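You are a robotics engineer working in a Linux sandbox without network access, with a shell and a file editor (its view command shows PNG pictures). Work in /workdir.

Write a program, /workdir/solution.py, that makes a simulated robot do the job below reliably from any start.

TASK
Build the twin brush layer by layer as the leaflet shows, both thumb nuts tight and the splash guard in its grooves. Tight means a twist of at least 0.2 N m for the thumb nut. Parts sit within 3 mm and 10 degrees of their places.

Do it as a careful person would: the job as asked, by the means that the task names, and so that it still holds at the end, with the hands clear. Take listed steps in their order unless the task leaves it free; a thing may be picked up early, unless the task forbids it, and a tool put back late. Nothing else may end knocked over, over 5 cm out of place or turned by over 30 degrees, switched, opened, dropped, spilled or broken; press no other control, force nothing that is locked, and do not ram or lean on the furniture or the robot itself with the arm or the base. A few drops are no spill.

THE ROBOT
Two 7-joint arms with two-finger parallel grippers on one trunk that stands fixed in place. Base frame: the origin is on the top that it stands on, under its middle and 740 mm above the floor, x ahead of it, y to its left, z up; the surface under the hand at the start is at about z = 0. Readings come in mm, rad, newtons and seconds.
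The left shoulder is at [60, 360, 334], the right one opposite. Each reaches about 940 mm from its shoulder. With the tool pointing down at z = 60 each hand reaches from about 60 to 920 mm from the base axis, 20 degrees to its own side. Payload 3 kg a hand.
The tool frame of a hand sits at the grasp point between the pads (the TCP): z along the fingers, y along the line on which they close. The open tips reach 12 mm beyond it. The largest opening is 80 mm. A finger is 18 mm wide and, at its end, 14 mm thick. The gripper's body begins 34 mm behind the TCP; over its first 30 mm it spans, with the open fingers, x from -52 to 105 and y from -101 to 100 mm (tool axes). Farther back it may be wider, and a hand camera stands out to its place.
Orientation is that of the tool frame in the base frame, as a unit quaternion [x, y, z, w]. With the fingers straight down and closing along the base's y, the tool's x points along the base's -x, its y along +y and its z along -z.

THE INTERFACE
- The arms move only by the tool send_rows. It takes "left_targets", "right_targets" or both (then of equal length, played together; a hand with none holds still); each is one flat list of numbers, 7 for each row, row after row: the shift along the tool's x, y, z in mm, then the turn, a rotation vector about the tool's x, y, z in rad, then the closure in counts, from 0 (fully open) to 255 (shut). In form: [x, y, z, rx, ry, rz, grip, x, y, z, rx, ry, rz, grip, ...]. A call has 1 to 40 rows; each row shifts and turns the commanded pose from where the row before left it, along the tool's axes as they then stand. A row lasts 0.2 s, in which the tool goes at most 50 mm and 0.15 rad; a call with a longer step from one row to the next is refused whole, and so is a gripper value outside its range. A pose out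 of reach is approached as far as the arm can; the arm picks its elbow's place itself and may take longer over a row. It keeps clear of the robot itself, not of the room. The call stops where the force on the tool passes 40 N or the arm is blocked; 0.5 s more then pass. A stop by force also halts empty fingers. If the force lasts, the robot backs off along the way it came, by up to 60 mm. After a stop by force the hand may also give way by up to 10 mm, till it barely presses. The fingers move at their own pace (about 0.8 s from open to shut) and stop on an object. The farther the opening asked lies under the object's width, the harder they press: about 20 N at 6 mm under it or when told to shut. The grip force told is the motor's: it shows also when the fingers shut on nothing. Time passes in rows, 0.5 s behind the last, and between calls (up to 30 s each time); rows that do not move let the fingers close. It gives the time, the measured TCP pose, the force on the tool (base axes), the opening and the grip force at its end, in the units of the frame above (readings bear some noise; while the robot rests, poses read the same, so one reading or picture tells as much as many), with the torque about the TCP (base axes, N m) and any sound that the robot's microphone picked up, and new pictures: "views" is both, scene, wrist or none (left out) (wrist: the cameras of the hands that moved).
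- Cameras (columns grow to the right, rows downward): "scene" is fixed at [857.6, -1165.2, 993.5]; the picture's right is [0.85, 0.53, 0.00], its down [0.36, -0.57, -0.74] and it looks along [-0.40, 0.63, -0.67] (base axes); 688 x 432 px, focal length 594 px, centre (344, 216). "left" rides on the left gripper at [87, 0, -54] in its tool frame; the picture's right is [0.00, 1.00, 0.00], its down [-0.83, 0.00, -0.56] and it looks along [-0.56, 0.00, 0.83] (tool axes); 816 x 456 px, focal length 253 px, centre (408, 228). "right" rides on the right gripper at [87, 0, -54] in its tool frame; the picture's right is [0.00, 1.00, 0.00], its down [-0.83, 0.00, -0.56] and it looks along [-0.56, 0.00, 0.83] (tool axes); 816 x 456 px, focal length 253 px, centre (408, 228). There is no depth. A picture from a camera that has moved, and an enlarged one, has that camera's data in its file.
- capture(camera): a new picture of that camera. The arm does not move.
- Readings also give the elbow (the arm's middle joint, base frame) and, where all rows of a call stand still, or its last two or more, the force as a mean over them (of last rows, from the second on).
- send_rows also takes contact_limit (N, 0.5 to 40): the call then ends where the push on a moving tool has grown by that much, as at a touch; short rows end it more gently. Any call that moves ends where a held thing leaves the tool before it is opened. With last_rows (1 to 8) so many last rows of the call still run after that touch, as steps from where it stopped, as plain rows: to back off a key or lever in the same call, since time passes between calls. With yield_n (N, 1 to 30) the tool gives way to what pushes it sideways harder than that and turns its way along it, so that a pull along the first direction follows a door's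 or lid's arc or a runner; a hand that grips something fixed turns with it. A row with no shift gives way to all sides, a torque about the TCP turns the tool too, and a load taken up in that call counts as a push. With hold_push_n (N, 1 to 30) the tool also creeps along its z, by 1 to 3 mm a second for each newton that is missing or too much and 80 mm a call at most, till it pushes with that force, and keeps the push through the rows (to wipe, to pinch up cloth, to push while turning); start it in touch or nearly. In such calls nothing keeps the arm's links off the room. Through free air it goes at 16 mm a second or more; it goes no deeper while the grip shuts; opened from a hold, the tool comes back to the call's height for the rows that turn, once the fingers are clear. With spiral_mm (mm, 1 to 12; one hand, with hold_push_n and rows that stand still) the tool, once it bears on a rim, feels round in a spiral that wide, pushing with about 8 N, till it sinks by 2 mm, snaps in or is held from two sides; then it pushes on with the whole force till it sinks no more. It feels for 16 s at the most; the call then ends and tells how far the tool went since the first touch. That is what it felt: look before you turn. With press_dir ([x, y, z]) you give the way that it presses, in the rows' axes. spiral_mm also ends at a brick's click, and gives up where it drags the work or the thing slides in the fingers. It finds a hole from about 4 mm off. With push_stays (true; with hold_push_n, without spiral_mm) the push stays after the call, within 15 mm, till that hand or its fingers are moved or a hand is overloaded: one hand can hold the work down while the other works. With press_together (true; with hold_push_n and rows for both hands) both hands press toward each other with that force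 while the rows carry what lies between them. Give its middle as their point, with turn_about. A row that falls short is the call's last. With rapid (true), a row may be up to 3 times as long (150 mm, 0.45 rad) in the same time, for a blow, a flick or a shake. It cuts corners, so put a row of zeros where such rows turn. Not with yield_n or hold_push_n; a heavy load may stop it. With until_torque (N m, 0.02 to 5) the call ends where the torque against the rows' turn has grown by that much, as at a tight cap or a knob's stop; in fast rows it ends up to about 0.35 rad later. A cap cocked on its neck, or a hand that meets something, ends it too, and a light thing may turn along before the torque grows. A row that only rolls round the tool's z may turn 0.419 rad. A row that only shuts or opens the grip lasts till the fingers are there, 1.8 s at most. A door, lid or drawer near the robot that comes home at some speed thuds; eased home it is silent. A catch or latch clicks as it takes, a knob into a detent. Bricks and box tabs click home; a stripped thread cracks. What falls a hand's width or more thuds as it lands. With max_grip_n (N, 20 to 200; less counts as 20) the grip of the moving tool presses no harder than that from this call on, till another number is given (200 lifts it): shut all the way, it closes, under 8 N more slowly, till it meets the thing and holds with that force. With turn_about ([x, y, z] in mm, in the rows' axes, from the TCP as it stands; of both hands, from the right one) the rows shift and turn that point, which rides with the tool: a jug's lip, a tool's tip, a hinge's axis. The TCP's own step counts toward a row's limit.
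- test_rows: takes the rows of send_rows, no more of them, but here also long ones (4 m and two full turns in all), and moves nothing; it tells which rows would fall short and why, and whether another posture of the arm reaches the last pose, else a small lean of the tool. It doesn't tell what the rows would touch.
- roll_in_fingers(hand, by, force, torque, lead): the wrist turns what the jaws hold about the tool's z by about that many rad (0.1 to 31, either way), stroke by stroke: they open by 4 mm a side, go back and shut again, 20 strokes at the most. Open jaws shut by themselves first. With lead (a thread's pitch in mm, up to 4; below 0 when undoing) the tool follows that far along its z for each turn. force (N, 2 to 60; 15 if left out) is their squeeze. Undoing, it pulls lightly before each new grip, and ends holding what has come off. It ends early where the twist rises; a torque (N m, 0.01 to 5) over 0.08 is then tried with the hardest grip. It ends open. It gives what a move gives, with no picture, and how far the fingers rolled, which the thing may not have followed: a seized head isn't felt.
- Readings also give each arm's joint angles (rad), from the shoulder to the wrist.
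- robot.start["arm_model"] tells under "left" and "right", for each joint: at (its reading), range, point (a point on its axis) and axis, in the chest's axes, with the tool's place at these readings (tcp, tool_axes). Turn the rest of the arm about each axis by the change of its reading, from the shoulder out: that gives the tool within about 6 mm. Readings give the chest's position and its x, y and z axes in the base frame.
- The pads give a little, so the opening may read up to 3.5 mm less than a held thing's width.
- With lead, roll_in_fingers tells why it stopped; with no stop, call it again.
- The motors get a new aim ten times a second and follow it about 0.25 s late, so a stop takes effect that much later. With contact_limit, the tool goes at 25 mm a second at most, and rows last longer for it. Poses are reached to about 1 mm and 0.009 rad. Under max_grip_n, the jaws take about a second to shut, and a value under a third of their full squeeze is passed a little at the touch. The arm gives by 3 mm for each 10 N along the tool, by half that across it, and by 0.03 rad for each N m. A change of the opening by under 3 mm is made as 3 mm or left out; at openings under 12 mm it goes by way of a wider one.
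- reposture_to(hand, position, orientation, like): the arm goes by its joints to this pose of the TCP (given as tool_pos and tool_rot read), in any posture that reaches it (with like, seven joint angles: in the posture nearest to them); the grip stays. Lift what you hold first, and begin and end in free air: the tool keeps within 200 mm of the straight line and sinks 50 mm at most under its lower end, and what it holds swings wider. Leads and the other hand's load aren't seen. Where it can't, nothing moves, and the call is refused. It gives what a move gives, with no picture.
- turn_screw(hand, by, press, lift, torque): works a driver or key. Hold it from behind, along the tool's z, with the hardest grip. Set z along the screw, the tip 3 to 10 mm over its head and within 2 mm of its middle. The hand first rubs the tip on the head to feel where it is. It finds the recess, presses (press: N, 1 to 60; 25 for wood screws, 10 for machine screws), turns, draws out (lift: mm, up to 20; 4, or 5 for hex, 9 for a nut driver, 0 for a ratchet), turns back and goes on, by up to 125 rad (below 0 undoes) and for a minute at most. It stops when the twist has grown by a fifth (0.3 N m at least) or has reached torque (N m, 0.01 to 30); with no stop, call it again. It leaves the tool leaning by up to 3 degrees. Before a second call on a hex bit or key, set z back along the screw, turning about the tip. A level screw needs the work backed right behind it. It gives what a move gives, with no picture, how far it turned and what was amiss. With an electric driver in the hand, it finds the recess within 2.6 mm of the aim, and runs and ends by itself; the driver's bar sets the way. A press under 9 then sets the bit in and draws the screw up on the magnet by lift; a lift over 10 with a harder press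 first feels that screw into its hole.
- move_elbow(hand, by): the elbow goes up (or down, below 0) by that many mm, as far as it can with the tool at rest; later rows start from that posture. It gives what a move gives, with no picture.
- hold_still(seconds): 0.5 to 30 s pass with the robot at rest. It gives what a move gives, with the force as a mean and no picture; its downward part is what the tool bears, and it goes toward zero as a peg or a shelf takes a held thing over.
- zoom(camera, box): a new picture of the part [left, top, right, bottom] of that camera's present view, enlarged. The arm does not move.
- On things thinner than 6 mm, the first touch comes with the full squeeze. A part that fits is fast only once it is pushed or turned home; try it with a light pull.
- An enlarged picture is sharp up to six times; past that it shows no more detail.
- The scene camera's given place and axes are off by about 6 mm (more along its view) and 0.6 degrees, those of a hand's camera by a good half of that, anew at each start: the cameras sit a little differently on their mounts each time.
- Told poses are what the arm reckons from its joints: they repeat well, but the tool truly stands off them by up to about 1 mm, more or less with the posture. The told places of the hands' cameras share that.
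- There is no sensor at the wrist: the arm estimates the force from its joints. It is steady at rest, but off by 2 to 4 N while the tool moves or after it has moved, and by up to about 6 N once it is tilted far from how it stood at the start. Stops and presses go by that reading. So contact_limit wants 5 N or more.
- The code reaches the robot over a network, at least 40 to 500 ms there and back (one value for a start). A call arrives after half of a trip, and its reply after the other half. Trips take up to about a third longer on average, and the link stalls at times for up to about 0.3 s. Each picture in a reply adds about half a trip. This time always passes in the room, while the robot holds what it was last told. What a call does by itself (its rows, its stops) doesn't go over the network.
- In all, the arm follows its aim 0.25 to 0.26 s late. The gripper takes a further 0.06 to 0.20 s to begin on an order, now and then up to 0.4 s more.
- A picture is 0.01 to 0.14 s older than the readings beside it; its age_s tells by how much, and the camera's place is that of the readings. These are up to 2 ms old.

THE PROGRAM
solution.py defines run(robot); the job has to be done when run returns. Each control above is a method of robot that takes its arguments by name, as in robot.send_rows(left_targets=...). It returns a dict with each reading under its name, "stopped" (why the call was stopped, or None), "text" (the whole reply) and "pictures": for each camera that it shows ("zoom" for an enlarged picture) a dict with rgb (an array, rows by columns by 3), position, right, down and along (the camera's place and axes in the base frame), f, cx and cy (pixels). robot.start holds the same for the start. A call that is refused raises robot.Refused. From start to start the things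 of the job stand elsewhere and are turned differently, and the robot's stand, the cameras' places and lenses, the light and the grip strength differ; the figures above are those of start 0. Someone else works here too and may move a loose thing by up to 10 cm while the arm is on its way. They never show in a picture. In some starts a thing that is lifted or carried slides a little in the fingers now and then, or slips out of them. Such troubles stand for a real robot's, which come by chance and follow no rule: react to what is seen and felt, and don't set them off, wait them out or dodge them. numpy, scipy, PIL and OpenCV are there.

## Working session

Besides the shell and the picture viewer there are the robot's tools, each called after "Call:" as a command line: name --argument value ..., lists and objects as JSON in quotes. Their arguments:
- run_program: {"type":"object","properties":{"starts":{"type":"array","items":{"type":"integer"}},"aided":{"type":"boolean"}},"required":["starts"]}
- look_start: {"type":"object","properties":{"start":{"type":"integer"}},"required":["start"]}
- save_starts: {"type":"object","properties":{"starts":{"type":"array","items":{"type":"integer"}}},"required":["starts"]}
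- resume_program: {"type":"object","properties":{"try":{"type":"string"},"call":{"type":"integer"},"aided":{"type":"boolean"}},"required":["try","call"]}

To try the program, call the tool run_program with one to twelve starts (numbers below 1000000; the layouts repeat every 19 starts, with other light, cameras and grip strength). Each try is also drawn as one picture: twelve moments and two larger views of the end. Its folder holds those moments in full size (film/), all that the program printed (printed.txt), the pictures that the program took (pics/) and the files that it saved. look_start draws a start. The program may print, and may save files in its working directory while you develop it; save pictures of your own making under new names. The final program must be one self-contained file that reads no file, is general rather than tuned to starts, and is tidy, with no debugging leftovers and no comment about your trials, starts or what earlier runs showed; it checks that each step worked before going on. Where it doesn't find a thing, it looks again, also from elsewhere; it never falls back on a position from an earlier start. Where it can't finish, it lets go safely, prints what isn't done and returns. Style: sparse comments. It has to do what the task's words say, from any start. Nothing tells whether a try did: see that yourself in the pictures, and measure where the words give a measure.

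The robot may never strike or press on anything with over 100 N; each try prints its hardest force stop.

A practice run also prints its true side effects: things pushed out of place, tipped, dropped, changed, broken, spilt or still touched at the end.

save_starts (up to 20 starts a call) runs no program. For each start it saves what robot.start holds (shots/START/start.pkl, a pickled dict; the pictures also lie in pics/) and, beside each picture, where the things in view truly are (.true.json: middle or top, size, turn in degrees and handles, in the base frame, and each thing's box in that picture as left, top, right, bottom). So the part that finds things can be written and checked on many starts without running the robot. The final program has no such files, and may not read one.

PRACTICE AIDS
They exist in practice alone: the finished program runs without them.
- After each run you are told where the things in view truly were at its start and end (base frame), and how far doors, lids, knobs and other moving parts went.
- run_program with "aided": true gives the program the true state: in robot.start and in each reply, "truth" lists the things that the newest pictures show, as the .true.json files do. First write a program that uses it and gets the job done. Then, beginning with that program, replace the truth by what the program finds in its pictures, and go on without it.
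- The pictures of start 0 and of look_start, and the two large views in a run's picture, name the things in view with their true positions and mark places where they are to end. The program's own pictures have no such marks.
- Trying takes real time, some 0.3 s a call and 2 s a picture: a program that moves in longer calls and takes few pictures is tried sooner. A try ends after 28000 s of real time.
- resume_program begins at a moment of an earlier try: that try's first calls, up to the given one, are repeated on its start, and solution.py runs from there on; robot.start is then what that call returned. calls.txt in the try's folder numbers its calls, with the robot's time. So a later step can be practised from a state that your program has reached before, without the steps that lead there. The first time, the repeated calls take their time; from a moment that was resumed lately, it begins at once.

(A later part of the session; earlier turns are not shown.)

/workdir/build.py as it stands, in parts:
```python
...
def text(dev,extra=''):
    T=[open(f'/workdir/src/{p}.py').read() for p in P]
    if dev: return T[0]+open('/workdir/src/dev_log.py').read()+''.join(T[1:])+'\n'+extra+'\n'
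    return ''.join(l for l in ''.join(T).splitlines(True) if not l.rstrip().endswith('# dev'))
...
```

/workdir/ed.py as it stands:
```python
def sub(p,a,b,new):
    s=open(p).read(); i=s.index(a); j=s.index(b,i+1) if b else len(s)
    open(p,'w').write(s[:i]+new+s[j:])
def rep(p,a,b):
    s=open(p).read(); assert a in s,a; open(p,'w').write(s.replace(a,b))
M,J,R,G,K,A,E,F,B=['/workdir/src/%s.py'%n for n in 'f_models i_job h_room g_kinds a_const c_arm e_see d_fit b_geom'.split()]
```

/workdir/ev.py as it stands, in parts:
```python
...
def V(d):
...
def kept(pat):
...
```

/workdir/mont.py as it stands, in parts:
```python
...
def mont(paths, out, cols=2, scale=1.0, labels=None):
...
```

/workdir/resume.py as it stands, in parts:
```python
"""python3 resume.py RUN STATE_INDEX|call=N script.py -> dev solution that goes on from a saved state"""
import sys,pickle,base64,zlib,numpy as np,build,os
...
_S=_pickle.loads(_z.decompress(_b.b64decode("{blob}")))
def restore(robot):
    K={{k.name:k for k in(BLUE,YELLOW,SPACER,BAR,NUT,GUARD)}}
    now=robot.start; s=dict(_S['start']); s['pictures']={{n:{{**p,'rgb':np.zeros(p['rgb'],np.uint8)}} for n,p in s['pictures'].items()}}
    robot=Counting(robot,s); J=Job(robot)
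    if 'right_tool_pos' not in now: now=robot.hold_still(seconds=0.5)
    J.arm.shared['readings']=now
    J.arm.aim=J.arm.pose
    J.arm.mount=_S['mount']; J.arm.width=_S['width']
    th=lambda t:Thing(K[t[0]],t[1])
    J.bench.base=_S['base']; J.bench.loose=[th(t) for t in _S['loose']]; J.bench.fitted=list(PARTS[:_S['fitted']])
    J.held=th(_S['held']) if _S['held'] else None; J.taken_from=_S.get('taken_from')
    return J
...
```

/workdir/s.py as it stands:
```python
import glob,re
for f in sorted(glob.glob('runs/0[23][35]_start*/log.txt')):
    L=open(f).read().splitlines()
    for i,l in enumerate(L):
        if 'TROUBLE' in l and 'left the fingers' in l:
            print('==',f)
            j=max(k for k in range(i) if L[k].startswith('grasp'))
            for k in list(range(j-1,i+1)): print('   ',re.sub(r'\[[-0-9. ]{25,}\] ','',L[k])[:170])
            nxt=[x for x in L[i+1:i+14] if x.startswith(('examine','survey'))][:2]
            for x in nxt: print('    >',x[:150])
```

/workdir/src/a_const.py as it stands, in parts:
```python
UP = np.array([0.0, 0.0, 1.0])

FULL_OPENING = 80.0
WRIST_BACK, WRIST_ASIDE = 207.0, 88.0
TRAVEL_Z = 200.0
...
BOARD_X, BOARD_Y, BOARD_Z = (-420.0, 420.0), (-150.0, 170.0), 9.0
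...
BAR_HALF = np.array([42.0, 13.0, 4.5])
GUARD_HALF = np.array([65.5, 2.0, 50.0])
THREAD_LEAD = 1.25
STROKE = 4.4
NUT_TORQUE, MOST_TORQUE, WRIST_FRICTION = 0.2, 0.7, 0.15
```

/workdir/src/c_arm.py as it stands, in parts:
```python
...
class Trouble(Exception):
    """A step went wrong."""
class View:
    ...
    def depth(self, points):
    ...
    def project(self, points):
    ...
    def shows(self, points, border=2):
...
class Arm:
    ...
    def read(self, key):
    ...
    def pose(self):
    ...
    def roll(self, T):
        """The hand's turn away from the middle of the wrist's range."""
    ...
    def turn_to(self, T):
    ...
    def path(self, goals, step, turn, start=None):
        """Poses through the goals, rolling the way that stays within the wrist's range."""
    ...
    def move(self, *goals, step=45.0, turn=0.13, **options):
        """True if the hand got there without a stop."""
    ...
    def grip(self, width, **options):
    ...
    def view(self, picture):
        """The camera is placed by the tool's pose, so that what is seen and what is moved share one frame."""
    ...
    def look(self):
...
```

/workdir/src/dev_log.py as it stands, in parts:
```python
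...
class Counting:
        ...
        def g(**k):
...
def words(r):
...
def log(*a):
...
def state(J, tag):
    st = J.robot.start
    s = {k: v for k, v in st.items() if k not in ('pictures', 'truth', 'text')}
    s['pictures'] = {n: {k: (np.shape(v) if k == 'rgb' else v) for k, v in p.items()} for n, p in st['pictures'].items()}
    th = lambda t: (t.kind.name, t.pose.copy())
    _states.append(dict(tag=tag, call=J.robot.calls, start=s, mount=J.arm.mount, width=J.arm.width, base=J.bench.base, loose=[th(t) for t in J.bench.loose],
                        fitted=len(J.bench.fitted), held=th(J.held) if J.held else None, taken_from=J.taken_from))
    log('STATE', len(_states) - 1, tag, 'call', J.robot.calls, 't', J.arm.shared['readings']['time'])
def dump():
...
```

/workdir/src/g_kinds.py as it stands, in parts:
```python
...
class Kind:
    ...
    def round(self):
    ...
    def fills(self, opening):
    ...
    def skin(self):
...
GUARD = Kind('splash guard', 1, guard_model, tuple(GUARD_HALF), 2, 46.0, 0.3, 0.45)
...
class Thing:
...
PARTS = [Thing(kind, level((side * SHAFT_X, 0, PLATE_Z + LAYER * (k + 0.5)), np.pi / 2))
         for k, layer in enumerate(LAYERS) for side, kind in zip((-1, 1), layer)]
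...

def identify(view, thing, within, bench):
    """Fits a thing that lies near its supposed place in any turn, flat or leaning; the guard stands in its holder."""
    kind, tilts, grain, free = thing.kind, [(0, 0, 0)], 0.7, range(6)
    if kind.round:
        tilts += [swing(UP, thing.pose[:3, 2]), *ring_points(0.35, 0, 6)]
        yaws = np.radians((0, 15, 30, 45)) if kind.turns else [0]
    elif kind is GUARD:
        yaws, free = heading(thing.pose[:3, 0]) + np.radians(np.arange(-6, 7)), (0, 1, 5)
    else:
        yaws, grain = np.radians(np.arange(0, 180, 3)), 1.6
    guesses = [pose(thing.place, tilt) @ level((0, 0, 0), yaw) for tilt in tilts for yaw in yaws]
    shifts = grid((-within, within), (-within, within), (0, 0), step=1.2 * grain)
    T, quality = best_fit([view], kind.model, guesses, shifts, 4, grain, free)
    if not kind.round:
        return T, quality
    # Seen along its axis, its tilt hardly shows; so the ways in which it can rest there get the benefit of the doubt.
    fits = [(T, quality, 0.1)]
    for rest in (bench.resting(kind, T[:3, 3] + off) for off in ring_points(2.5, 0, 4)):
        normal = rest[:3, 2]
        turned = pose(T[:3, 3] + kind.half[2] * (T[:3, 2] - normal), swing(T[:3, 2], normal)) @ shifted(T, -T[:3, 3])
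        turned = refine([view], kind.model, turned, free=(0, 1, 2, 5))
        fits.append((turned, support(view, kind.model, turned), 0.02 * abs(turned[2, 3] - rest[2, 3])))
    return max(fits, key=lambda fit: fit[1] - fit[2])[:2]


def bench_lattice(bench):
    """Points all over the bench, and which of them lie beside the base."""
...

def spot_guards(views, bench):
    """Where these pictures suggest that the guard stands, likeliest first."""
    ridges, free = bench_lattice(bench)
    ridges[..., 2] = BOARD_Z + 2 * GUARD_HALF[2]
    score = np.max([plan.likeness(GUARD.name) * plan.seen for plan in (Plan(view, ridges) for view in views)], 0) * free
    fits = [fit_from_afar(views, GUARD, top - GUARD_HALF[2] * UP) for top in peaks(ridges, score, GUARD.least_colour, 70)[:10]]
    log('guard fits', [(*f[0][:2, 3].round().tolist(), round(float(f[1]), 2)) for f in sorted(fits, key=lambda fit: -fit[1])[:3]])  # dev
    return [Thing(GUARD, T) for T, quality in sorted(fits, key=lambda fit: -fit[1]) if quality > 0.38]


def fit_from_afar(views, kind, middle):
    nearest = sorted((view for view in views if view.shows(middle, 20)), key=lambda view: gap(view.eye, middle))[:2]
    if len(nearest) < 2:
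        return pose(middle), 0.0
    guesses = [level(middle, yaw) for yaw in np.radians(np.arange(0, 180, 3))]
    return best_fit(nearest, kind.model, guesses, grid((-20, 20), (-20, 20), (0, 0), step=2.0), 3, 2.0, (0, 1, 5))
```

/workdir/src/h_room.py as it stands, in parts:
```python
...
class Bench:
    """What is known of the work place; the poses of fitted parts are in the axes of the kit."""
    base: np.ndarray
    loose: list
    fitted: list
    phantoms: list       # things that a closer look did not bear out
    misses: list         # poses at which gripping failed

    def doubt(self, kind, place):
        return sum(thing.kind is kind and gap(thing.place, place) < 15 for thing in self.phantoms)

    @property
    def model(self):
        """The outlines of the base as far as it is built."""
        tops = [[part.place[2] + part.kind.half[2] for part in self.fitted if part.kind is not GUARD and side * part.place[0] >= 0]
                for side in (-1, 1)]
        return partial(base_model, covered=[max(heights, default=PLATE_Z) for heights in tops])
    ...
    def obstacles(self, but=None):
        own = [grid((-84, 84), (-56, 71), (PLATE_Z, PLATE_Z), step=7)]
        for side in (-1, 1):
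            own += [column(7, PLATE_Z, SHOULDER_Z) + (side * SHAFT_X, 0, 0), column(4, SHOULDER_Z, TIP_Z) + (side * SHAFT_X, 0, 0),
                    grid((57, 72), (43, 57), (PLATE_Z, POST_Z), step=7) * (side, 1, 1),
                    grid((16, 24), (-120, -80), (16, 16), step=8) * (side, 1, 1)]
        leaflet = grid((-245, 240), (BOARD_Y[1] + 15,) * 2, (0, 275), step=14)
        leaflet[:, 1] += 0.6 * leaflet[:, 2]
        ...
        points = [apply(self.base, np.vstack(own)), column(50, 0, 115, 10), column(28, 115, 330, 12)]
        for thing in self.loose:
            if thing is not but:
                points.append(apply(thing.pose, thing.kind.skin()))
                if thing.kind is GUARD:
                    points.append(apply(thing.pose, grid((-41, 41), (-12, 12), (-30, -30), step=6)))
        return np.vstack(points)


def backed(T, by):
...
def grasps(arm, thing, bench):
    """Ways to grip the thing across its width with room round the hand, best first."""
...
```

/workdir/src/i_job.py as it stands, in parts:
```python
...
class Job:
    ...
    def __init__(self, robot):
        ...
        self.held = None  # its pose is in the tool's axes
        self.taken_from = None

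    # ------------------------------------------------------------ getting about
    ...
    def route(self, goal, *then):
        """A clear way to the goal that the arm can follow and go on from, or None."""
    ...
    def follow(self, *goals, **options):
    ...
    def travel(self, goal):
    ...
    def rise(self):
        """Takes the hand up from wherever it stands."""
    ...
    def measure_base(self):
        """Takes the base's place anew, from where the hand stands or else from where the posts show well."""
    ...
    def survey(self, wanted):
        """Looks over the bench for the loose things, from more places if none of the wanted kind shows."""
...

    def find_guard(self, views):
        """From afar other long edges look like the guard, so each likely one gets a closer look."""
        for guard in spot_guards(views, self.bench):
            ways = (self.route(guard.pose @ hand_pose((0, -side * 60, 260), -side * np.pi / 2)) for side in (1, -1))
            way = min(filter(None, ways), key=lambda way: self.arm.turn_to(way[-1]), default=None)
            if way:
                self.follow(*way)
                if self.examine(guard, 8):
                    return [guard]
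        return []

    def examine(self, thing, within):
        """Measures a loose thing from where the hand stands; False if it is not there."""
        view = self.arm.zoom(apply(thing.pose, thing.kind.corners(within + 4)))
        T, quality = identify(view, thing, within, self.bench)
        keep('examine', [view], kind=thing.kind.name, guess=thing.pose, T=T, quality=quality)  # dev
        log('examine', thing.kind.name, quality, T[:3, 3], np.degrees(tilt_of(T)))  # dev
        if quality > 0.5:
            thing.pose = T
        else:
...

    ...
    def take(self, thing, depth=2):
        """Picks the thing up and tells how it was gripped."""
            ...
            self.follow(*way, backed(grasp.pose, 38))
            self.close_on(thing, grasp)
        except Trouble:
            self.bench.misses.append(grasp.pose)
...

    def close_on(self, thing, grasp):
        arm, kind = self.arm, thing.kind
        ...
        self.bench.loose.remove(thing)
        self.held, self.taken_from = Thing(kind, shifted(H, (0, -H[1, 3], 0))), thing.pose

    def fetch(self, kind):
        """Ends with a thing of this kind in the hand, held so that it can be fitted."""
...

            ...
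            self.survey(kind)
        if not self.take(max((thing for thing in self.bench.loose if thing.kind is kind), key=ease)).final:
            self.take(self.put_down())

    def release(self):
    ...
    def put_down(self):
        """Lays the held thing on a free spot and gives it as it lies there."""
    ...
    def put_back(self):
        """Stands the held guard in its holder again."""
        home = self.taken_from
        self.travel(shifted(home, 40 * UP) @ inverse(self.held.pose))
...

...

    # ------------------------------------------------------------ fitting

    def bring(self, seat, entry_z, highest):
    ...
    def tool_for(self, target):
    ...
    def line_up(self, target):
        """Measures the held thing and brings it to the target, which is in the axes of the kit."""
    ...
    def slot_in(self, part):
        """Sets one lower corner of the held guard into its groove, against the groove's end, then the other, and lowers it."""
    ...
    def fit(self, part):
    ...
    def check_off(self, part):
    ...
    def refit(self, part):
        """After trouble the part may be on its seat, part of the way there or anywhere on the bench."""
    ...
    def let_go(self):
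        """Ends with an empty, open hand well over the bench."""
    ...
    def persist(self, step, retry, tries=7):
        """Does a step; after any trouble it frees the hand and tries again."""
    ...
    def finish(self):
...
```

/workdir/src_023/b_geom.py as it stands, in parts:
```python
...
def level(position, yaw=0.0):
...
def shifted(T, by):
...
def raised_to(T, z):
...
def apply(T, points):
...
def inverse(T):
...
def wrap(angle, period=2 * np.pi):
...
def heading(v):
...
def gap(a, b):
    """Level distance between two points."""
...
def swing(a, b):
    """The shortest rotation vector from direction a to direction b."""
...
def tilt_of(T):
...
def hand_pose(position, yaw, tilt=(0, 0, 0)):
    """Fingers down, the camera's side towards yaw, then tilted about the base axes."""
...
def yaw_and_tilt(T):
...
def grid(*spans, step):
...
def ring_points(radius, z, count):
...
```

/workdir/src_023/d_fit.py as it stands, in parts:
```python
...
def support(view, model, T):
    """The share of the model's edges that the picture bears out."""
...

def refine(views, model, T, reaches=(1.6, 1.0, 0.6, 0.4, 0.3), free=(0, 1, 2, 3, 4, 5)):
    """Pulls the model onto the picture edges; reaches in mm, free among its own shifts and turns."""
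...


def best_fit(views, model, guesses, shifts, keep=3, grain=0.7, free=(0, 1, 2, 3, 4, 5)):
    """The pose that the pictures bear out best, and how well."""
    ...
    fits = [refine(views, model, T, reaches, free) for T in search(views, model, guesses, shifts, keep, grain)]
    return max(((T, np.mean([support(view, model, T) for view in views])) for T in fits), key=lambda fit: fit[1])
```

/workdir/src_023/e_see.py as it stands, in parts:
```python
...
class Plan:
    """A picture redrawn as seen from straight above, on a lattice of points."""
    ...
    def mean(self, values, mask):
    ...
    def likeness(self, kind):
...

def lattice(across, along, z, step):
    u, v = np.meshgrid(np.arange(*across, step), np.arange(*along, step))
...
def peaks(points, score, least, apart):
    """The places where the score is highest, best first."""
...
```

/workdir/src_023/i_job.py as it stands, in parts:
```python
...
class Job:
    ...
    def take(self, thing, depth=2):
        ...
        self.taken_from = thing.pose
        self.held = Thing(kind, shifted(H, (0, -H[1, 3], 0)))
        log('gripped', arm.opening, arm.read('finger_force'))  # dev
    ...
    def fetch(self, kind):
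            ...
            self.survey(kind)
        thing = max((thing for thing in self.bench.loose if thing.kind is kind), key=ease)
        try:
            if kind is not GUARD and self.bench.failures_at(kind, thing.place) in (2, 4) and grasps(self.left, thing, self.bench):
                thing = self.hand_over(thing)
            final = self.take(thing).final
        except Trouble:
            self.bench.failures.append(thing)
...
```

```bash
cd /workdir && python3 - <<'EOF'
from ed import *
rep(K,"0.2, 0.7, 0.15","0.2, 0.7, 0.1")
EOF
cat > g1.py <<'EOF'
from ev import *
import time
def pale_quads(view):
    pale = cv2.GaussianBlur(view.rgb, (0, 0), 0.7).min(2)
    for least in np.geomspace(45, 235, 18):
        mask = cv2.morphologyEx(np.uint8(pale > least), cv2.MORPH_OPEN, np.ones((3, 3), np.uint8))
        for outline in cv2.findContours(mask, cv2.RETR_LIST, cv2.CHAIN_APPROX_SIMPLE)[0]:
            area = cv2.contourArea(outline)
            if 500 < area < 30000:
                hull = cv2.convexHull(outline)
                quad = cv2.approxPolyDP(hull, 0.03 * cv2.arcLength(hull, True), True)
                if len(quad) == 4 and 0.85 < area / cv2.contourArea(quad) < 1.2:
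                    yield np.float64(quad[:, 0])
def guard_poses(view):
    corners = np.array([(-1, 0, -1), (1, 0, -1), (1, 0, 1), (-1, 0, 1)]) * GUARD_HALF
    lens = np.array([(view.f, 0, view.centre[0]), (0, view.f, view.centre[1]), (0, 0, 1)])
    for quad in pale_quads(view):
        for k in range(2):
            _, turns, shifts, errors = cv2.solvePnPGeneric(corners, np.roll(quad, k, 0), lens, None, flags=cv2.SOLVEPNP_IPPE)
            for r, t, e in zip(turns, shifts, errors):
                yield view.camera @ pose(t.ravel(), r.ravel()), float(e[0])
def upright(T):
    return T if T[2,2]>0 else T@pose(rotvec=(np.pi,0,0))
def spot(views, base):
    guesses=[]
    for v in views:
        for T,e in guard_poses(v):
            c=apply(T,GUARD.corners()); l=apply(inverse(base),T[:3,3])
            if e<2.5 and -25<c[:,2].min()<55 and abs(l[0])<560 and -340<l[1]<300:
                guesses.append((e,upright(T)))
    guesses.sort(key=lambda g:g[0]); out=[]; done=[]
    for e,T in guesses:
        if any(cKDTree(apply(S,GUARD.corners())).query(apply(T,GUARD.corners()))[0].max()<8 for S in done): continue
        done.append(T)
        vs=sorted((v for v in views if v.shows(T[:3,3],20)),key=lambda v:gap(v.eye,T[:3,3]))[:3]
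        T=refine(vs,guard_model,T,(9,7,5,3.5,2.5,1.6,1))
        out.append((np.mean([support(v,guard_model,T) for v in vs]),T,e,len(vs)))
    return sorted(out,key=lambda o:-o[0]),len(guesses)
if __name__=='__main__':
  print(cv2.__version__)
  for name,ks in list(kept('035_*'))+list(kept('033_*')):
    sv=[k for k in ks if k['tag']=='survey']
    for k in [sv[0]]+([sv[-2],sv[-1]] if name=='035_start42' else []):
        t=time.time(); views=[V(d) for d in k['views']]
        out,n=spot(views,k['base'])
        print(name,len(views),n,len(out),'%.1fs'%(time.time()-t),[('%.2f'%q,T[:3,3].round().astype(int).tolist(),int(np.degrees(tilt_of(T)))) for q,T,e,m in out[:3]])
EOF
python3 g1.py
```

```text
4.12.0
035_start38 4 0 0 0.2s []
035_start40 4 4 4 0.3s [('0.63', [281, 35, 57], 1), ('0.44', [302, 25, 104], 85), ('0.34', [772, -295, 117], 22)]
035_start41 4 6 4 0.2s [('0.66', [282, 36, 58], 1), ('0.57', [280, 36, 54], 2), ('0.52', [125, -102, 50], 81)]
035_start42 4 1 1 0.2s [('0.66', [281, 37, 58], 2)]
035_start42 4 9 6 0.2s [('0.65', [259, 36, 66], 23), ('0.46', [246, 33, 50], 16), ('0.46', [250, 34, 55], 20)]
035_start42 9 20 12 0.6s [('0.66', [257, 35, 66], 22), ('0.55', [257, 35, 65], 23), ('0.48', [254, 36, 57], 23)]
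035_start43 4 5 4 0.2s [('0.31', [395, 144, 108], 66), ('0.30', [395, 146, 95], 71), ('0.29', [397, 143, 107], 70)]
035_start44 4 7 7 0.3s [('0.53', [298, 29, 100], 82), ('0.53', [302, 26, 104], 85), ('0.47', [271, -2, 60], 79)]
035_start45 4 3 3 0.2s [('0.55', [280, 35, 55], 3), ('0.43', [299, 27, 98], 86), ('0.42', [473, -464, 123], 52)]
035_start46 4 15 13 0.3s [('0.45', [301, 26, 101], 85), ('0.44', [871, -318, 54], 28), ('0.41', [902, -319, 42], 16)]
035_start47 4 3 3 0.2s [('0.40', [272, 62, 46], 27), ('0.39', [114, -90, 27], 61), ('0.37', [269, 68, 45], 29)]
035_start48 4 3 3 0.2s [('0.61', [281, 36, 56], 2), ('0.37', [765, -291, 120], 20), ('0.36', [760, -291, 123], 20)]
035_start50 4 6 5 0.2s [('0.43', [400, 196, 65], 29), ('0.40', [830, -281, 84], 26), ('0.39', [830, -281, 84], 27)]
035_start51 4 3 3 0.2s [('0.36', [264, 69, 43], 29), ('0.35', [170, -158, 84], 39), ('0.33', [274, 48, 63], 32)]
033_start1 4 6 6 0.2s [('0.35', [733, -330, 115], 17), ('0.33', [285, -255, 124], 38), ('0.30', [361, 131, 70], 23)]
033_start11 4 1 1 0.2s [('0.13', [328, 52, 92], 22)]
033_start14 4 6 6 0.2s [('0.55', [281, 39, 60], 66), ('0.39', [277, 47, 64], 30), ('0.39', [278, 47, 65], 30)]
033_start15 4 4 3 0.2s [('0.75', [284, 35, 60], 0), ('0.40', [702, -355, 75], 59), ('0.38', [275, 36, 45], 0)]
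033_start18 4 6 5 0.2s [('0.72', [282, 37, 57], 1), ('0.53', [302, 27, 101], 85), ('0.49', [276, 37, 52], 2)]
033_start20 4 7 5 0.2s [('0.68', [248, 0, 60], 1), ('0.53', [267, -9, 103], 85), ('0.43', [240, 1, 54], 2)]
033_start21 4 2 2 0.2s [('0.37', [184, -127, 82], 56), ('0.34', [155, -96, 41], 78)]
033_start23 4 8 8 0.3s [('0.43', [802, -290, 94], 14), ('0.35', [416, 171, 76], 30), ('0.33', [828, -285, 84], 24)]
033_start25 4 1 1 0.2s [('0.66', [283, 35, 60], 2)]
033_start26 4 1 1 0.2s [('0.67', [282, 35, 58], 1)]
033_start36 4 2 2 0.2s [('0.37', [766, -294, 113], 15), ('0.34', [272, 38, 43], 3)]
033_start6 4 11 11 0.3s [('0.55', [374, 134, 90], 29), ('0.45', [278, 35, 53], 4), ('0.42', [301, 26, 98], 86)]
```

```bash
cd /workdir && cat > s.py <<'EOF'
from ev import *
ims=[]
for pat in ('035_start38','035_start43','035_start50','035_start51','033_start1','033_start11','033_start21','033_start23'):
    (name,ks),=kept(pat)
    sv=[k for k in ks if k['tag']=='survey'][0]
    for d in sv['views'][1:4]:
        v=V(d); p=np.array([283,35,59.])
        c=v.project(p).astype(int); r=int(110*v.f/max(v.depth(p),100))
        if v.shows(p,10):
            im=np.pad(v.rgb,((r,r),(r,r),(0,0)))[c[1]:c[1]+2*r,c[0]:c[0]+2*r]
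        else: im=np.zeros((9,9,3),np.uint8)
        ims.append(cv2.resize(im,(220,220),interpolation=cv2.INTER_CUBIC))
mont(ims,'v/a.png',6)
EOF
python3 s.py
```

```text
(no output)
```

View /workdir/v/a.png

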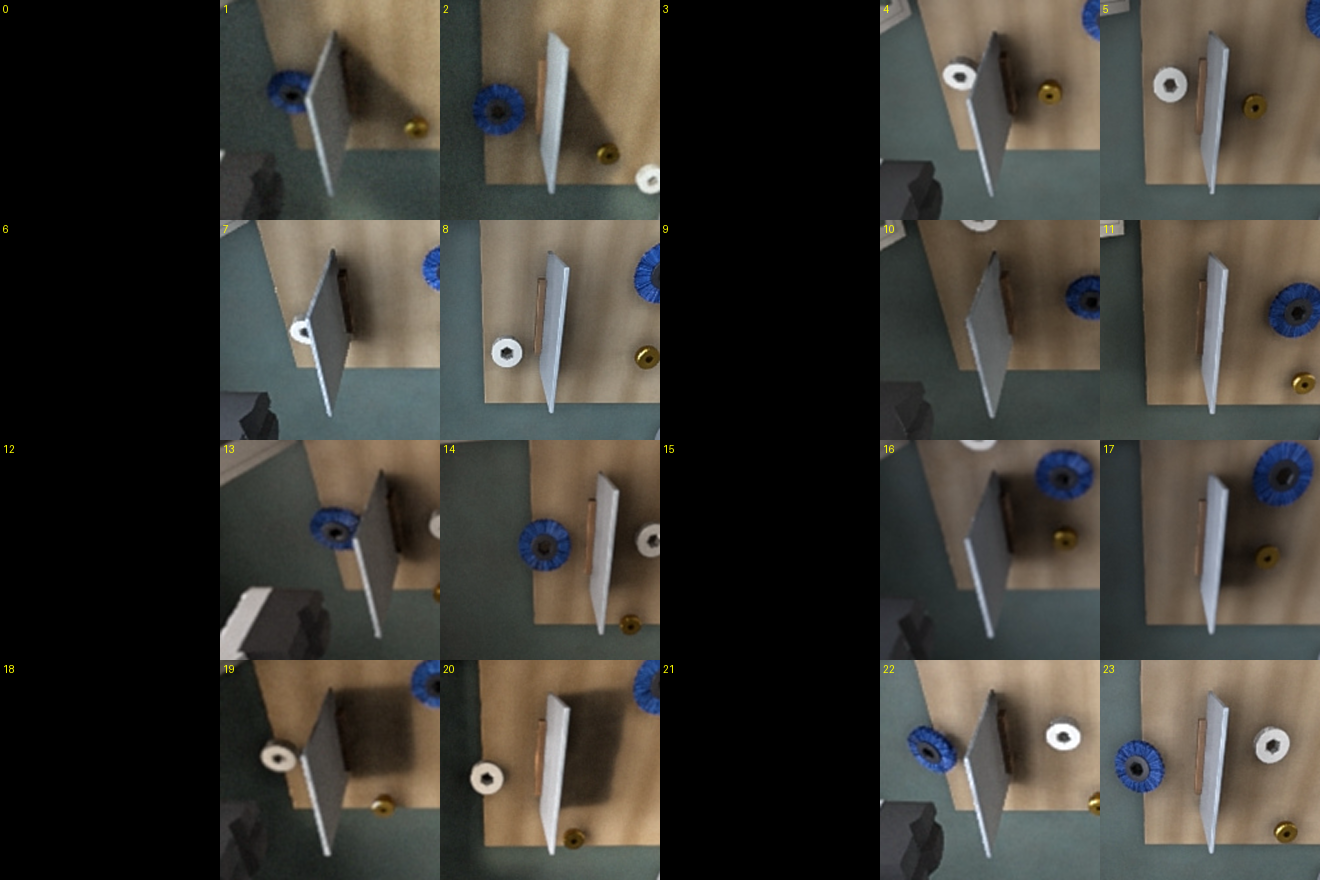

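```bash
cd /workdir && cp -r src src_035 && python3 - <<'EOF'
from ed import *
rep(K,"GUARD_HALF = np.array([65.5, 2.0, 50.0])\n","GUARD_HALF = np.array([65.5, 2.0, 50.0])\nHOLDER_HALF = np.array([41.0, 12.0, 10.0])\n")
rep(K,"FULL_OPENING = 80.0\n","FULL_OPENING, FINGER_REACH = 80.0, 12.0\n")
rep(E,'''def lattice(across''','''def pale_quads(view):
    """The corners of the pale four-cornered patches in a picture."""
    paleness = cv2.GaussianBlur(view.rgb, (0, 0), 0.7).min(2)
    for least in np.geomspace(45, 235, 18):
        mask = cv2.morphologyEx(np.uint8(paleness > least), cv2.MORPH_OPEN, np.ones((3, 3), np.uint8))
        for outline in cv2.findContours(mask, cv2.RETR_LIST, cv2.CHAIN_APPROX_SIMPLE)[0]:
            area, hull = cv2.contourArea(outline), cv2.convexHull(outline)
            quad = cv2.approxPolyDP(hull, 0.03 * cv2.arcLength(hull, True), True)
            if 500 < area < 30000 and len(quad) == 4 and 0.85 * area < cv2.contourArea(quad) < 1.2 * area:
                yield np.float64(quad[:, 0])


def plate_poses(view, half):
    """The poses in which a plate of this size would show as one of those patches."""
    corners = np.array([(-1, 0, -1), (1, 0, -1), (1, 0, 1), (-1, 0, 1)]) * half
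    lens = np.array([(view.f, 0, view.centre[0]), (0, view.f, view.centre[1]), (0, 0, 1)])
    for quad, first in itertools.product(pale_quads(view), (0, 1)):
        _, turns, places, misses = cv2.solvePnPGeneric(corners, np.roll(quad, first, 0), lens, None, flags=cv2.SOLVEPNP_IPPE)
        for turn, place, miss in zip(turns, places, misses):
            if miss[0] < 2.5:
                T = view.camera @ pose(place.ravel(), turn.ravel())
                yield T if T[2, 2] > 0 else T @ pose(rotvec=(np.pi, 0, 0))


def lattice(across''')
sub(G,'def identify(','    if not kind.round:\n        return T, quality','''def identify(view, thing, within, bench):
    """Fits a thing that lies near its supposed place in any turn, flat or leaning; the guard's turn is roughly known."""
    kind, frames, grain, free = thing.kind, [pose(thing.place)], 0.7, range(6)
    if kind.round:
        frames += [pose(thing.place, tilt) for tilt in (swing(UP, thing.pose[:3, 2]), *ring_points(0.35, 0, 6))]
        yaws = (0, 15, 30, 45) if kind.turns else [0]
    elif kind is GUARD:
        frames, yaws, free = [thing.pose], range(-6, 7), free if tilt_of(thing.pose) > 0.001 else (0, 1, 5)
    else:
        yaws, grain = range(0, 180, 3), 1.6
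    guesses = [frame @ level((0, 0, 0), np.radians(yaw)) for frame in frames for yaw in yaws]
    shifts = grid((-within, within), (-within, within), (0, 0), step=1.2 * grain)
    T, quality = best_fit([view], kind.model, guesses, shifts, 4, grain, free)
''')
sub(G,'def spot_guards(',None,'''def spot_guards(views, bench):
    """Where these pictures suggest that the guard stands or, once it has left its holder, lies; likeliest first."""
    ridges, free = bench_lattice(bench)
    ridges[..., 2] = BOARD_Z + 2 * GUARD_HALF[2]
    score = np.max([plan.likeness(GUARD.name) * plan.seen for plan in (Plan(view, ridges) for view in views)], 0) * free
    fits = [fit_from_afar(views, GUARD, top - GUARD_HALF[2] * UP) for top in peaks(ridges, score, GUARD.least_colour, 70)[:10]]
    if bench.holder is not None:
        for T in (T for view in views for T in plate_poses(view, GUARD_HALF)):
            nearest = nearest_views(views, T[:3, 3], 3)
            T = refine(nearest, GUARD.model, T, (9, 7, 5, 3.5, 2.5, 1.6, 1))
            if nearest and -6 < apply(T, GUARD.corners())[:, 2].min() < 45 and gap(T[:3, 3], bench.base[:3, 3]) < 600:
                fits.append((T, mean_support(nearest, GUARD.model, T)))
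    log('guard fits', [(*f[0][:3, 3].round().tolist(), round(float(f[1]), 2)) for f in sorted(fits, key=lambda fit: -fit[1])[:3]])  # dev
    return [Thing(GUARD, T) for T, quality in sorted(fits, key=lambda fit: -fit[1])[:4] if quality > 0.38]


def nearest_views(views, place, count):
    return sorted((view for view in views if view.shows(place, 20)), key=lambda view: gap(view.eye, place))[:count]


def fit_from_afar(views, kind, middle):
    nearest = nearest_views(views, middle, 2)
    if len(nearest) < 2:
        return pose(middle), 0.0
    guesses = [level(middle, yaw) for yaw in np.radians(np.arange(0, 180, 3))]
    return best_fit(nearest, kind.model, guesses, grid((-20, 20), (-20, 20), (0, 0), step=2.0), 3, 2.0, (0, 1, 5))


''')
rep(F,'''def refine(views''','''def mean_support(views, model, T):
    return float(np.mean([support(view, model, T) for view in views]))


def refine(views''')
rep(F,"max(((T, np.mean([support(view, model, T) for view in views])) for T in fits)","max(((T, mean_support(views, model, T)) for T in fits)")
rep(R,'''    misses: list         # poses at which gripping failed
''','''    misses: list         # poses at which gripping failed
    holder: np.ndarray = None  # where the guard stood in its holder
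''')
rep(R,'''        for thing in self.loose:
            if thing is not but:
                points.append(apply(thing.pose, thing.kind.skin()))
                if thing.kind is GUARD:
                    points.append(apply(thing.pose, grid((-41, 41), (-12, 12), (-30, -30), step=6)))
''','''        points += [apply(thing.pose, thing.kind.skin()) for thing in self.loose if thing is not but]
        if self.holder is not None:
            x, y, z = HOLDER_HALF
            points.append(apply(raised_to(self.holder, BOARD_Z), grid((-x, x), (-y, y), (2 * z, 2 * z), step=6)))
''')
rep(J,"        self.taken_from = None\n","")
rep(J,"self.held, self.taken_from = Thing(kind, shifted(H, (0, -H[1, 3], 0))), thing.pose","self.held = Thing(kind, shifted(H, (0, -H[1, 3], 0)))")
rep(J,"home = self.taken_from","home = self.bench.holder")
sub(J,"    def find_guard(","    def examine(",'''    def find_guard(self, views):
        """From afar other things look like the guard, so each likely one gets a closer look."""
        for guard in spot_guards(views, self.bench):
            if self.look_at_guard(guard):
                if self.bench.holder is None:
                    self.bench.holder = guard.pose
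                return [guard]
        return []

    def look_at_guard(self, guard):
        """Measures the guard from where its upper face shows; False if it is not there."""
        over = level(guard.place, heading(guard.pose[:3, 0]))
        sides = (np.sign(guard.pose[2, 1] * guard.pose[:3, 1] @ over[:3, 1]),) if 0.05 < abs(guard.pose[2, 1]) < 0.8 else (1, -1)
        ways = (self.route(raised_to(over, 320) @ hand_pose((0, side * 60, 0), side * np.pi / 2)) for side in sides)
        way = min(filter(None, ways), key=lambda way: self.arm.turn_to(way[-1]), default=None)
        self.follow(*way) if way else self.travel(hand_pose((*guard.place[:2], 320), yaw_and_tilt(self.hub)[0]))
        return self.examine(guard, 8)

''')
rep(J,'''        if not self.take(max((thing for thing in self.bench.loose if thing.kind is kind), key=ease)).final:
            self.take(self.put_down())
''','''        thing = max((thing for thing in self.bench.loose if thing.kind is kind), key=ease)
        if kind is GUARD and not grasps(self.arm, thing, self.bench):
            self.rescue(thing)
        elif not self.take(thing).final:
            self.take(self.put_down())
''')
rep(J,'''    # ------------------------------------------------------------ fitting
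''','''    # ------------------------------------------------------------ a fallen guard, which is too wide for the fingers

    def rescue(self, guard):
        """Wipes the guard to the side of its holder, tips it up against that and grips it."""
        holder = raised_to(self.bench.holder, BOARD_Z)
        downhill = guard.pose[:3, 1] * np.sign(guard.pose[2, 1])
        if apply(inverse(holder), guard.place + 100 * downhill)[1] < 0:
            holder = holder @ level((0, 0, 0), np.pi)
        ledge = holder @ pose((0, HOLDER_HALF[1], 0))
        for _ in range(4):
            x, y, z = apply(inverse(ledge), guard.place)
            turn = wrap(heading(guard.pose[:3, 0]) - heading(ledge[:3, 0]), np.pi)
            log('fallen guard', np.array([x, y, z]), np.degrees(turn), np.degrees(np.arccos(abs(guard.pose[2, 1]))))  # dev
            if abs(x) < 15 and y < GUARD_HALF[2] + 15 and z < 5 and abs(turn) < 0.1:
                return self.tip_up(guard, ledge @ pose((x, 0, 0)), y + GUARD_HALF[2])
            self.wipe(guard, ledge, turn)
            self.bench.loose.remove(guard)
            self.survey(GUARD)
            guard = next(thing for thing in self.bench.loose if thing.kind is GUARD)
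        raise Trouble('the fallen splash guard does not come to its holder')

    def across(self, ledge):
        """The hand's yaw at which it closes across this ledge."""
        return min(heading(ledge[:3, 0]) + np.array([0, np.pi]), key=lambda yaw: abs(self.arm.roll(hand_pose(ledge[:3, 3], yaw))))

    def wipe(self, guard, ledge, turn):
        """Presses the fingertips on the guard and slides it till a long edge lies along the ledge."""
        arm, yaw = self.arm, self.across(ledge)
        x, y, _ = apply(inverse(ledge), guard.place)
        arm.width = 40
        start = hand_pose(guard.place + FINGER_REACH * UP, yaw + turn)
        self.travel(shifted(start, 60 * UP))
        arm.move(shifted(start, -3 * UP), step=4, contact_limit=6)
        log('wipe', arm.pose[:3, 3], arm.read('ft_force'))  # dev
        clear = max(y, GUARD_HALF[2] + 10 + min(30, 70 * abs(turn)))
        for place, by in (((x, clear), turn), ((0, clear), 0), ((0, GUARD_HALF[2] + 5), 0)):
            goal = hand_pose((*apply(ledge, (*place, 0))[:2], arm.aim[2, 3]), yaw + by)
            arm.move(goal, step=6, turn=0.07, hold_push_n=9)
            log('   wiped', arm.pose[:3, 3], arm.read('ft_force'), arm.shared['readings']['stopped'])  # dev
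        self.rise()

    def tip_up(self, guard, ledge, far_edge):
        """One finger pins the flat guard against the ledge and lifts its far edge along an arc; then the fingers close."""
        arm, (_, thick, high) = self.arm, 2 * GUARD_HALF
        hand = hand_pose((0, 0, 0), self.across(ledge) - heading(ledge[:3, 0]))
        tip = pose((0, np.sign(hand[1, 1]) * FULL_OPENING / 2, FINGER_REACH))

        def tool(out, up, lean, depth=0.0):
            return ledge @ pose((0, out, up), (-np.radians(lean), 0, 0)) @ hand @ inverse(backed(tip, depth))

        arm.width = FULL_OPENING
        self.travel(tool(far_edge + 12, 50, 6))
        self.follow(tool(far_edge + 12, 14, 6))
        arm.move(tool(far_edge + 12, 0, 6), step=2, contact_limit=5)
        floor = apply(inverse(ledge) @ arm.pose, tip[:3, 3])[2]
        arm.move(tool(far_edge + 12, floor + 0.3, 6))
        pinned = not arm.move(tool(high - 8, floor + 0.3, 6), step=2, contact_limit=8)
        foot = apply(inverse(ledge) @ arm.pose, tip[:3, 3])[1] - high
        log('pinned', pinned, floor, foot, arm.read('ft_force'))  # dev
        if not pinned or abs(foot) > 6:
            raise Trouble('the fallen splash guard does not bear against its holder')
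        arc = [tool(foot - 1.8 + high * np.cos(a) + thick * np.sin(a), floor + 0.3 + high * np.sin(a),
                    np.interp(a, (0, 0.45, 1), (6, 28, 10)), np.interp(a, (0.45, 1), (0, 10))) for a in np.linspace(0, 1, 19)]
        arrived = arm.move(*arc)
        log('arc', arrived, arm.pose[:3, 3], arm.read('ft_force'), arm.shared['readings']['stopped'])  # dev
        guard.pose = ledge @ pose((0, foot + thick / 2, 0), (-np.radians(10), 0, 0)) @ pose(GUARD_HALF[2] * UP)
        self.clasp(guard)
        self.rise()

    # ------------------------------------------------------------ fitting
''')
sub(J,"    def close_on(","    def fetch(",'''    def clasp(self, thing):
        arm, kind = self.arm, thing.kind
        H = inverse(arm.pose) @ thing.pose
        arm.grip(max(kind.width - 12, 0))
        log('gripped', arm.opening, arm.read('finger_force'))  # dev
        if not kind.fills(arm.opening):
            raise Trouble(f'the fingers did not close on the {kind.name}')
        self.bench.loose.remove(thing)
        self.held = Thing(kind, shifted(H, (0, -H[1, 3], 0)))

''')
rep(J,'''            self.close_on(thing, grasp)
''','''            if not self.arm.move(grasp.pose, step=6, contact_limit=8):
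                log('STOPPED', (inverse(grasp.pose) @ self.arm.pose)[:3, 3], self.arm.read('ft_force'), self.arm.read('joint angles'), words(self.arm.shared['readings']))  # dev
                raise Trouble(f'the fingers did not get round the {thing.kind.name}')
            self.clasp(thing)
''')
rep('src/dev_log.py',"taken_from=J.taken_from","holder=J.bench.holder")
rep('resume.py',"J.taken_from=_S.get('taken_from')","J.bench.holder=_S.get('holder',next((t[1] for t in _S['loose'] if 'guard' in t[0]),None))")
EOF
cat > x/g1.py <<'EOF'
def run(robot):
    J = restore(robot); robot = J.robot; arm = J.arm
    J.bench.loose = []
    try:
        J.let_go()
        J.refit(PARTS[17])
        J.finish()
    finally:
        dump()
EOF
python3 resume.py 035_start42 17 x/g1.py; sed -n 674,700p runs/035_start42/calls.txt | tr '\n' ';'
```

```text
resume at call 673 STEP splash guard [ 0.  50.3 75. ]
674 976.8 s test_rows;675 979.9 s send_rows;676 980.2 s zoom;677 981.0 s test_rows;678 982.6 s send_rows;679 984.9 s send_rows;680 986.1 s send_rows;681 987.2 s send_rows;682 988.6 s send_rows;683 989.9 s send_rows;684 991.1 s send_rows;685 991.4 s test_rows;686 993.0 s send_rows;687 994.1 s send_rows;688 995.3 s send_rows;689 995.7 s test_rows;690 998.2 s send_rows;691 998.6 s zoom;692 999.2 s zoom;693 999.7 s test_rows;694 1003.6 s send_rows;695 1003.9 s capture;696 1004.4 s test_rows;697 1007.4 s send_rows;698 1007.7 s capture;699 1008.2 s test_rows;700 1014.1 s send_rows;
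```

Call:
resume_program --try "035_start42" --call 682 --aided true

```text
start 42: the program ran to its end; ended at 1072 s after 57 calls; force stops 0; side effects: none; picture: runs/038_start42/film.png
truly, at the start (base frame, mm): blue brush ring middle [203.0, -193.0, 16.0], turned 90.0 degrees; spacer middle [626.0, -404.0, 16.0], turned 176.0 degrees; yellow brush ring middle [441.0, -570.0, 7.0], turned 141.0 degrees; spacer middle [438.0, -59.0, 16.0], turned 157.0 degrees; blue brush ring middle [339.0, -134.0, 16.0], turned -23.0 degrees; spacer middle [590.0, -226.0, 16.0], turned 152.0 degrees; yellow brush ring middle [544.0, -340.0, 16.0], turned -12.0 degrees; spacer middle [244.0, -23.0, 16.0], turned -72.0 degrees; blue brush ring middle [270.0, -341.0, 10.0], turned 111.0 degrees; spacer middle [667.0, -346.0, 16.0], turned -167.0 degrees; yellow brush ring middle [544.0, -474.0, 16.0], turned 10.0 degrees; spacer middle [78.0, -126.0, 13.0], turned -173.0 degrees; blue brush ring middle [327.0, 95.0, 15.0], turned 128.0 degrees; spacer middle [624.0, -514.0, 16.0], turned -106.0 degrees; bridge bar middle [357.0, -322.0, 21.0], turned -45.0 degrees; splash guard middle [283.0, 35.0, 59.0], turned -45.0 degrees
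truly, at the end (base frame, mm): blue brush ring middle [410.0, -232.0, 88.0], turned 134.0 degrees; spacer middle [446.0, -269.0, 60.0], turned -166.0 degrees; yellow brush ring middle [445.0, -269.0, 46.0], turned -165.0 degrees; spacer middle [445.0, -269.0, 88.0], turned 74.0 degrees; blue brush ring middle [409.0, -232.0, 32.0], turned -45.0 degrees; spacer middle [410.0, -232.0, 74.0], turned -166.0 degrees; yellow brush ring middle [446.0, -269.0, 102.0], turned 14.0 degrees; blue brush ring middle [409.0, -232.0, 116.0], turned -166.0 degrees; spacer middle [410.0, -232.0, 46.0], turned -105.0 degrees; yellow brush ring middle [445.0, -269.0, 74.0], turned 8.0 degrees; spacer middle [445.0, -270.0, 116.0], turned 134.0 degrees; blue brush ring middle [409.0, -232.0, 60.0], turned 74.0 degrees; spacer middle [445.0, -269.0, 32.0], turned -105.0 degrees; bridge bar middle [427.0, -250.0, 127.0], turned -48.0 degrees; splash guard middle [463.0, -216.0, 75.0], turned -46.0 degrees; thumb nut middle [446.0, -269.0, 141.0], turned 180.0 degrees
The twin brush is built.
```

```bash
cd /workdir && cut -c1-220 runs/038_start42/log.txt | head -60
```

```text
base 3 0.69 [0.2 -0.5] -46.02
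on base splash guard 0.34 [-0.2 -1.2 -1.2]
guard fits [(258.0, 35.0, 65.0, 0.69), (258.0, 35.0, 64.0, 0.68), (254.0, 34.0, 61.0, 0.55)]
examine splash guard 0.70 [257.3 35.0 65.8] 22.96
survey [('spl', 257, 35, 66)]
examine splash guard 0.82 [259.1 34.7 66.7] 22.99
grasp [246.3 22.1 109.0] roll 25.02 tilt 22.99 rel 0.00 fold 275.62 room 5.00
gripped 3.50 [37.6]
in hand splash guard 0.79 [1.3 -0.1 45.7] change [0.6 -0.1 -0.2] [-0.2 -0.3 -0.1]
base 3 0.66 [-0.2 0.7] -45.82
   stage 111.16 [0.2 -0.3 111.6] [-0.3 -0.2 -0.0] [2.4 -1.2 -0.1] True
   stage 107.16 [0.1 0.7 106.8] [0.0 0.5 -0.2] [1.9 -1.5 -0.5] True
   stage 100.16 [-0.3 -0.7 100.4] [-0.0 0.1 -0.3] [0.8 -1.2 -0.2] True
levelled [-0.1 -0.1 -0.3] [0.7 -1.2 -0.2]
   stage 92.45 [-0.2 -0.2 92.5] [-0.0 -0.2 -0.0] [2.1 -2.3 -0.4] True
   stage 75.00 [0.1 -0.6 75.3] [0.1 -0.1 -0.0] [2.3 -2.2 -0.3] True
on base splash guard 0.67 [-1.3 0.9 -1.4]
base 3 0.65 [0.1 -0.5] -45.72
```

```bash
cd /workdir && cat > x/g2.py <<'EOF'
def run(robot):
    J = restore(robot); robot = J.robot; arm = J.arm
    rng = np.random.default_rng(SEED)
    def truth():
        return [(t['centre'], t['yaw'], t['tilt']) for t in robot.capture(camera='right')['truth'] if 'guard' in t['name']]
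    def again():
        J.travel(J.hub); J.measure_base(); J.survey(GUARD); J.fetch(GUARD)
    try:
        J.fetch(GUARD)
        for n in range(DROPS):
            home = J.bench.holder
            way = J.route(J.bench.base @ level((0, 82, 115)) @ inverse(J.held.pose))
            J.travel(shifted(home, 70 * UP) @ inverse(J.held.pose))
            J.line_up(inverse(J.bench.base) @ shifted(home, 70 * UP))
            way = J.route(J.tool_for(level((0, 82, 115), np.pi * rng.integers(2)))) or J.route(J.tool_for(level((0, 82, 115), np.pi))) or J.route(J.tool_for(level((0, 82, 115))))
            poses = arm.path(way, 10, 0.05)
            k = int(min(len(poses) * 0.8, rng.exponential(len(poses) / 3)))
            arm.move(*[poses[i] for i in range(0, k + 1, 4)], poses[k] @ pose((0, rng.uniform(-4, 4), 0), (rng.uniform(-0.1, 0.1), rng.uniform(-0.15, 0.15), 0)))
            J.held = None; arm.grip(16)
            log('DROP', n, k, len(poses), apply(inverse(J.bench.base), arm.pose[:3, 3]), truth(), 'call', robot.calls)
            def first(): raise Trouble('dropped')
            J.persist(first, again, 4)
        J.slot_in(PARTS[17]); J.check_off(PARTS[17])
    except Trouble as t:
        print('gave up', t)
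    finally:
        dump()
    J.finish()
EOF
cat > mk.sh <<'EOF'
#!/bin/bash
# mk.sh RUN STATE script SEED DROPS
(echo "SEED, DROPS = $4, $5"; cat $3) > /tmp/script.py; python3 resume.py $1 $2 /tmp/script.py
EOF
chmod +x mk.sh; ./mk.sh 035_start40 17 x/g2.py 1 5
```

```text
resume at call 665 STEP splash guard [ 0.  50.3 75. ]
```

Call:
resume_program --try "035_start40" --call 665 --aided true

```text
start 40: the program ran to its end; ended at 964 s after 98 calls; force stops 0; side effects: none; picture: runs/039_start40/film.png
truly, at the start (base frame, mm): blue brush ring middle [189.0, -160.0, 16.0], turned -111.0 degrees; spacer middle [596.0, -405.0, 16.0], turned -45.0 degrees; yellow brush ring middle [477.0, -407.0, 16.0], turned -34.0 degrees; spacer middle [525.0, -181.0, 16.0], turned -103.0 degrees; blue brush ring middle [463.0, -115.0, 16.0], turned -118.0 degrees; spacer middle [612.0, -243.0, 16.0], turned -39.0 degrees; yellow brush ring middle [550.0, -349.0, 16.0], turned -162.0 degrees; blue brush ring middle [221.0, -353.0, 7.0], turned -112.0 degrees; spacer middle [633.0, -322.0, 16.0], turned 23.0 degrees; yellow brush ring middle [425.0, -468.0, 15.0], turned -140.0 degrees; blue brush ring middle [257.0, -95.0, 16.0], turned -166.0 degrees; spacer middle [660.0, -604.0, 16.0], turned -58.0 degrees; bridge bar middle [357.0, -322.0, 21.0], turned -45.0 degrees; splash guard middle [283.0, 35.0, 59.0], turned -45.0 degrees; thumb nut middle [185.0, 76.0, 18.0], turned -141.0 degrees; thumb nut middle [733.0, -480.0, 18.0], turned -75.0 degrees
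truly, at the end (base frame, mm): blue brush ring middle [409.0, -233.0, 88.0], turned -106.0 degrees; spacer middle [446.0, -269.0, 60.0], turned -45.0 degrees; yellow brush ring middle [446.0, -269.0, 46.0], turned 15.0 degrees; spacer middle [409.0, -233.0, 102.0], turned -106.0 degrees; blue brush ring middle [409.0, -233.0, 60.0], turned -107.0 degrees; spacer middle [409.0, -233.0, 74.0], turned 14.0 degrees; yellow brush ring middle [446.0, -269.0, 74.0], turned -165.0 degrees; spacer middle [446.0, -269.0, 88.0], turned -105.0 degrees; blue brush ring middle [409.0, -232.0, 116.0], turned -107.0 degrees; spacer middle [409.0, -233.0, 46.0], turned 15.0 degrees; yellow brush ring middle [446.0, -270.0, 102.0], turned -45.0 degrees; spacer middle [446.0, -270.0, 116.0], turned 135.0 degrees; blue brush ring middle [409.0, -233.0, 32.0], turned 133.0 degrees; spacer middle [446.0, -269.0, 32.0], turned 15.0 degrees; bridge bar middle [426.0, -251.0, 127.0], turned -46.0 degrees; splash guard middle [214.0, 208.0, 7.0], turned 70.0 degrees
Trouble: dropped.
Trouble: the right arm found no clear way.
Trouble: the right arm found no clear way.
Trouble: the right arm found no clear way.
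gave up the trouble does not go away
Not fitted: splash guard.
```

```bash
cd /workdir && grep -v -E "^(base|   stage)" runs/039_start40/log.txt | cut -c1-200 | head -90
```

```text
examine splash guard 0.79 [283.1 35.0 59.0] 0.00
grasp [283.1 35.0 105.0] roll 28.92 tilt 0.00 rel 0.00 fold 366.32 room 5.00
gripped 3.50 [29.0]
in hand splash guard 0.77 [0.4 -0.3 46.6] change [0.0 -0.3 -0.3] [0.2 -0.1 -0.1]
ANOMALY call 17 send_rows t 864.10 [280.2, 32.6, 252.3] [0.649, -0.18, 0.398, 2.473, 0.138, 0.869, -1.403] heard: thud
DROP 0 7 76 [-306.3 93.7 252.3] [([190.0, 169.0, 73.0], 86.0, 112)] call 18
TROUBLE Trouble('dropped') 864.10
guard fits [(691.0, 242.0, 18.0, 0.46), (237.0, 183.0, 57.0, 0.44), (537.0, -190.0, 59.0, 0.4)]
TROUBLE Trouble('the right arm found no clear way') 888.20
guard fits [(210.0, 211.0, 0.0, 0.64), (238.0, 180.0, 60.0, 0.43), (692.0, 245.0, 17.0, 0.43)]
TROUBLE Trouble('the right arm found no clear way') 918.30
guard fits [(166.0, -84.0, 101.0, 0.46), (239.0, 179.0, 62.0, 0.44), (690.0, 240.0, 19.0, 0.41)]
examine splash guard 0.29 [164.0 -83.2 102.0] 71.44
examine splash guard 0.17 [233.0 177.4 58.4] 81.37
TROUBLE Trouble('the right arm found no clear way') 959.00
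```

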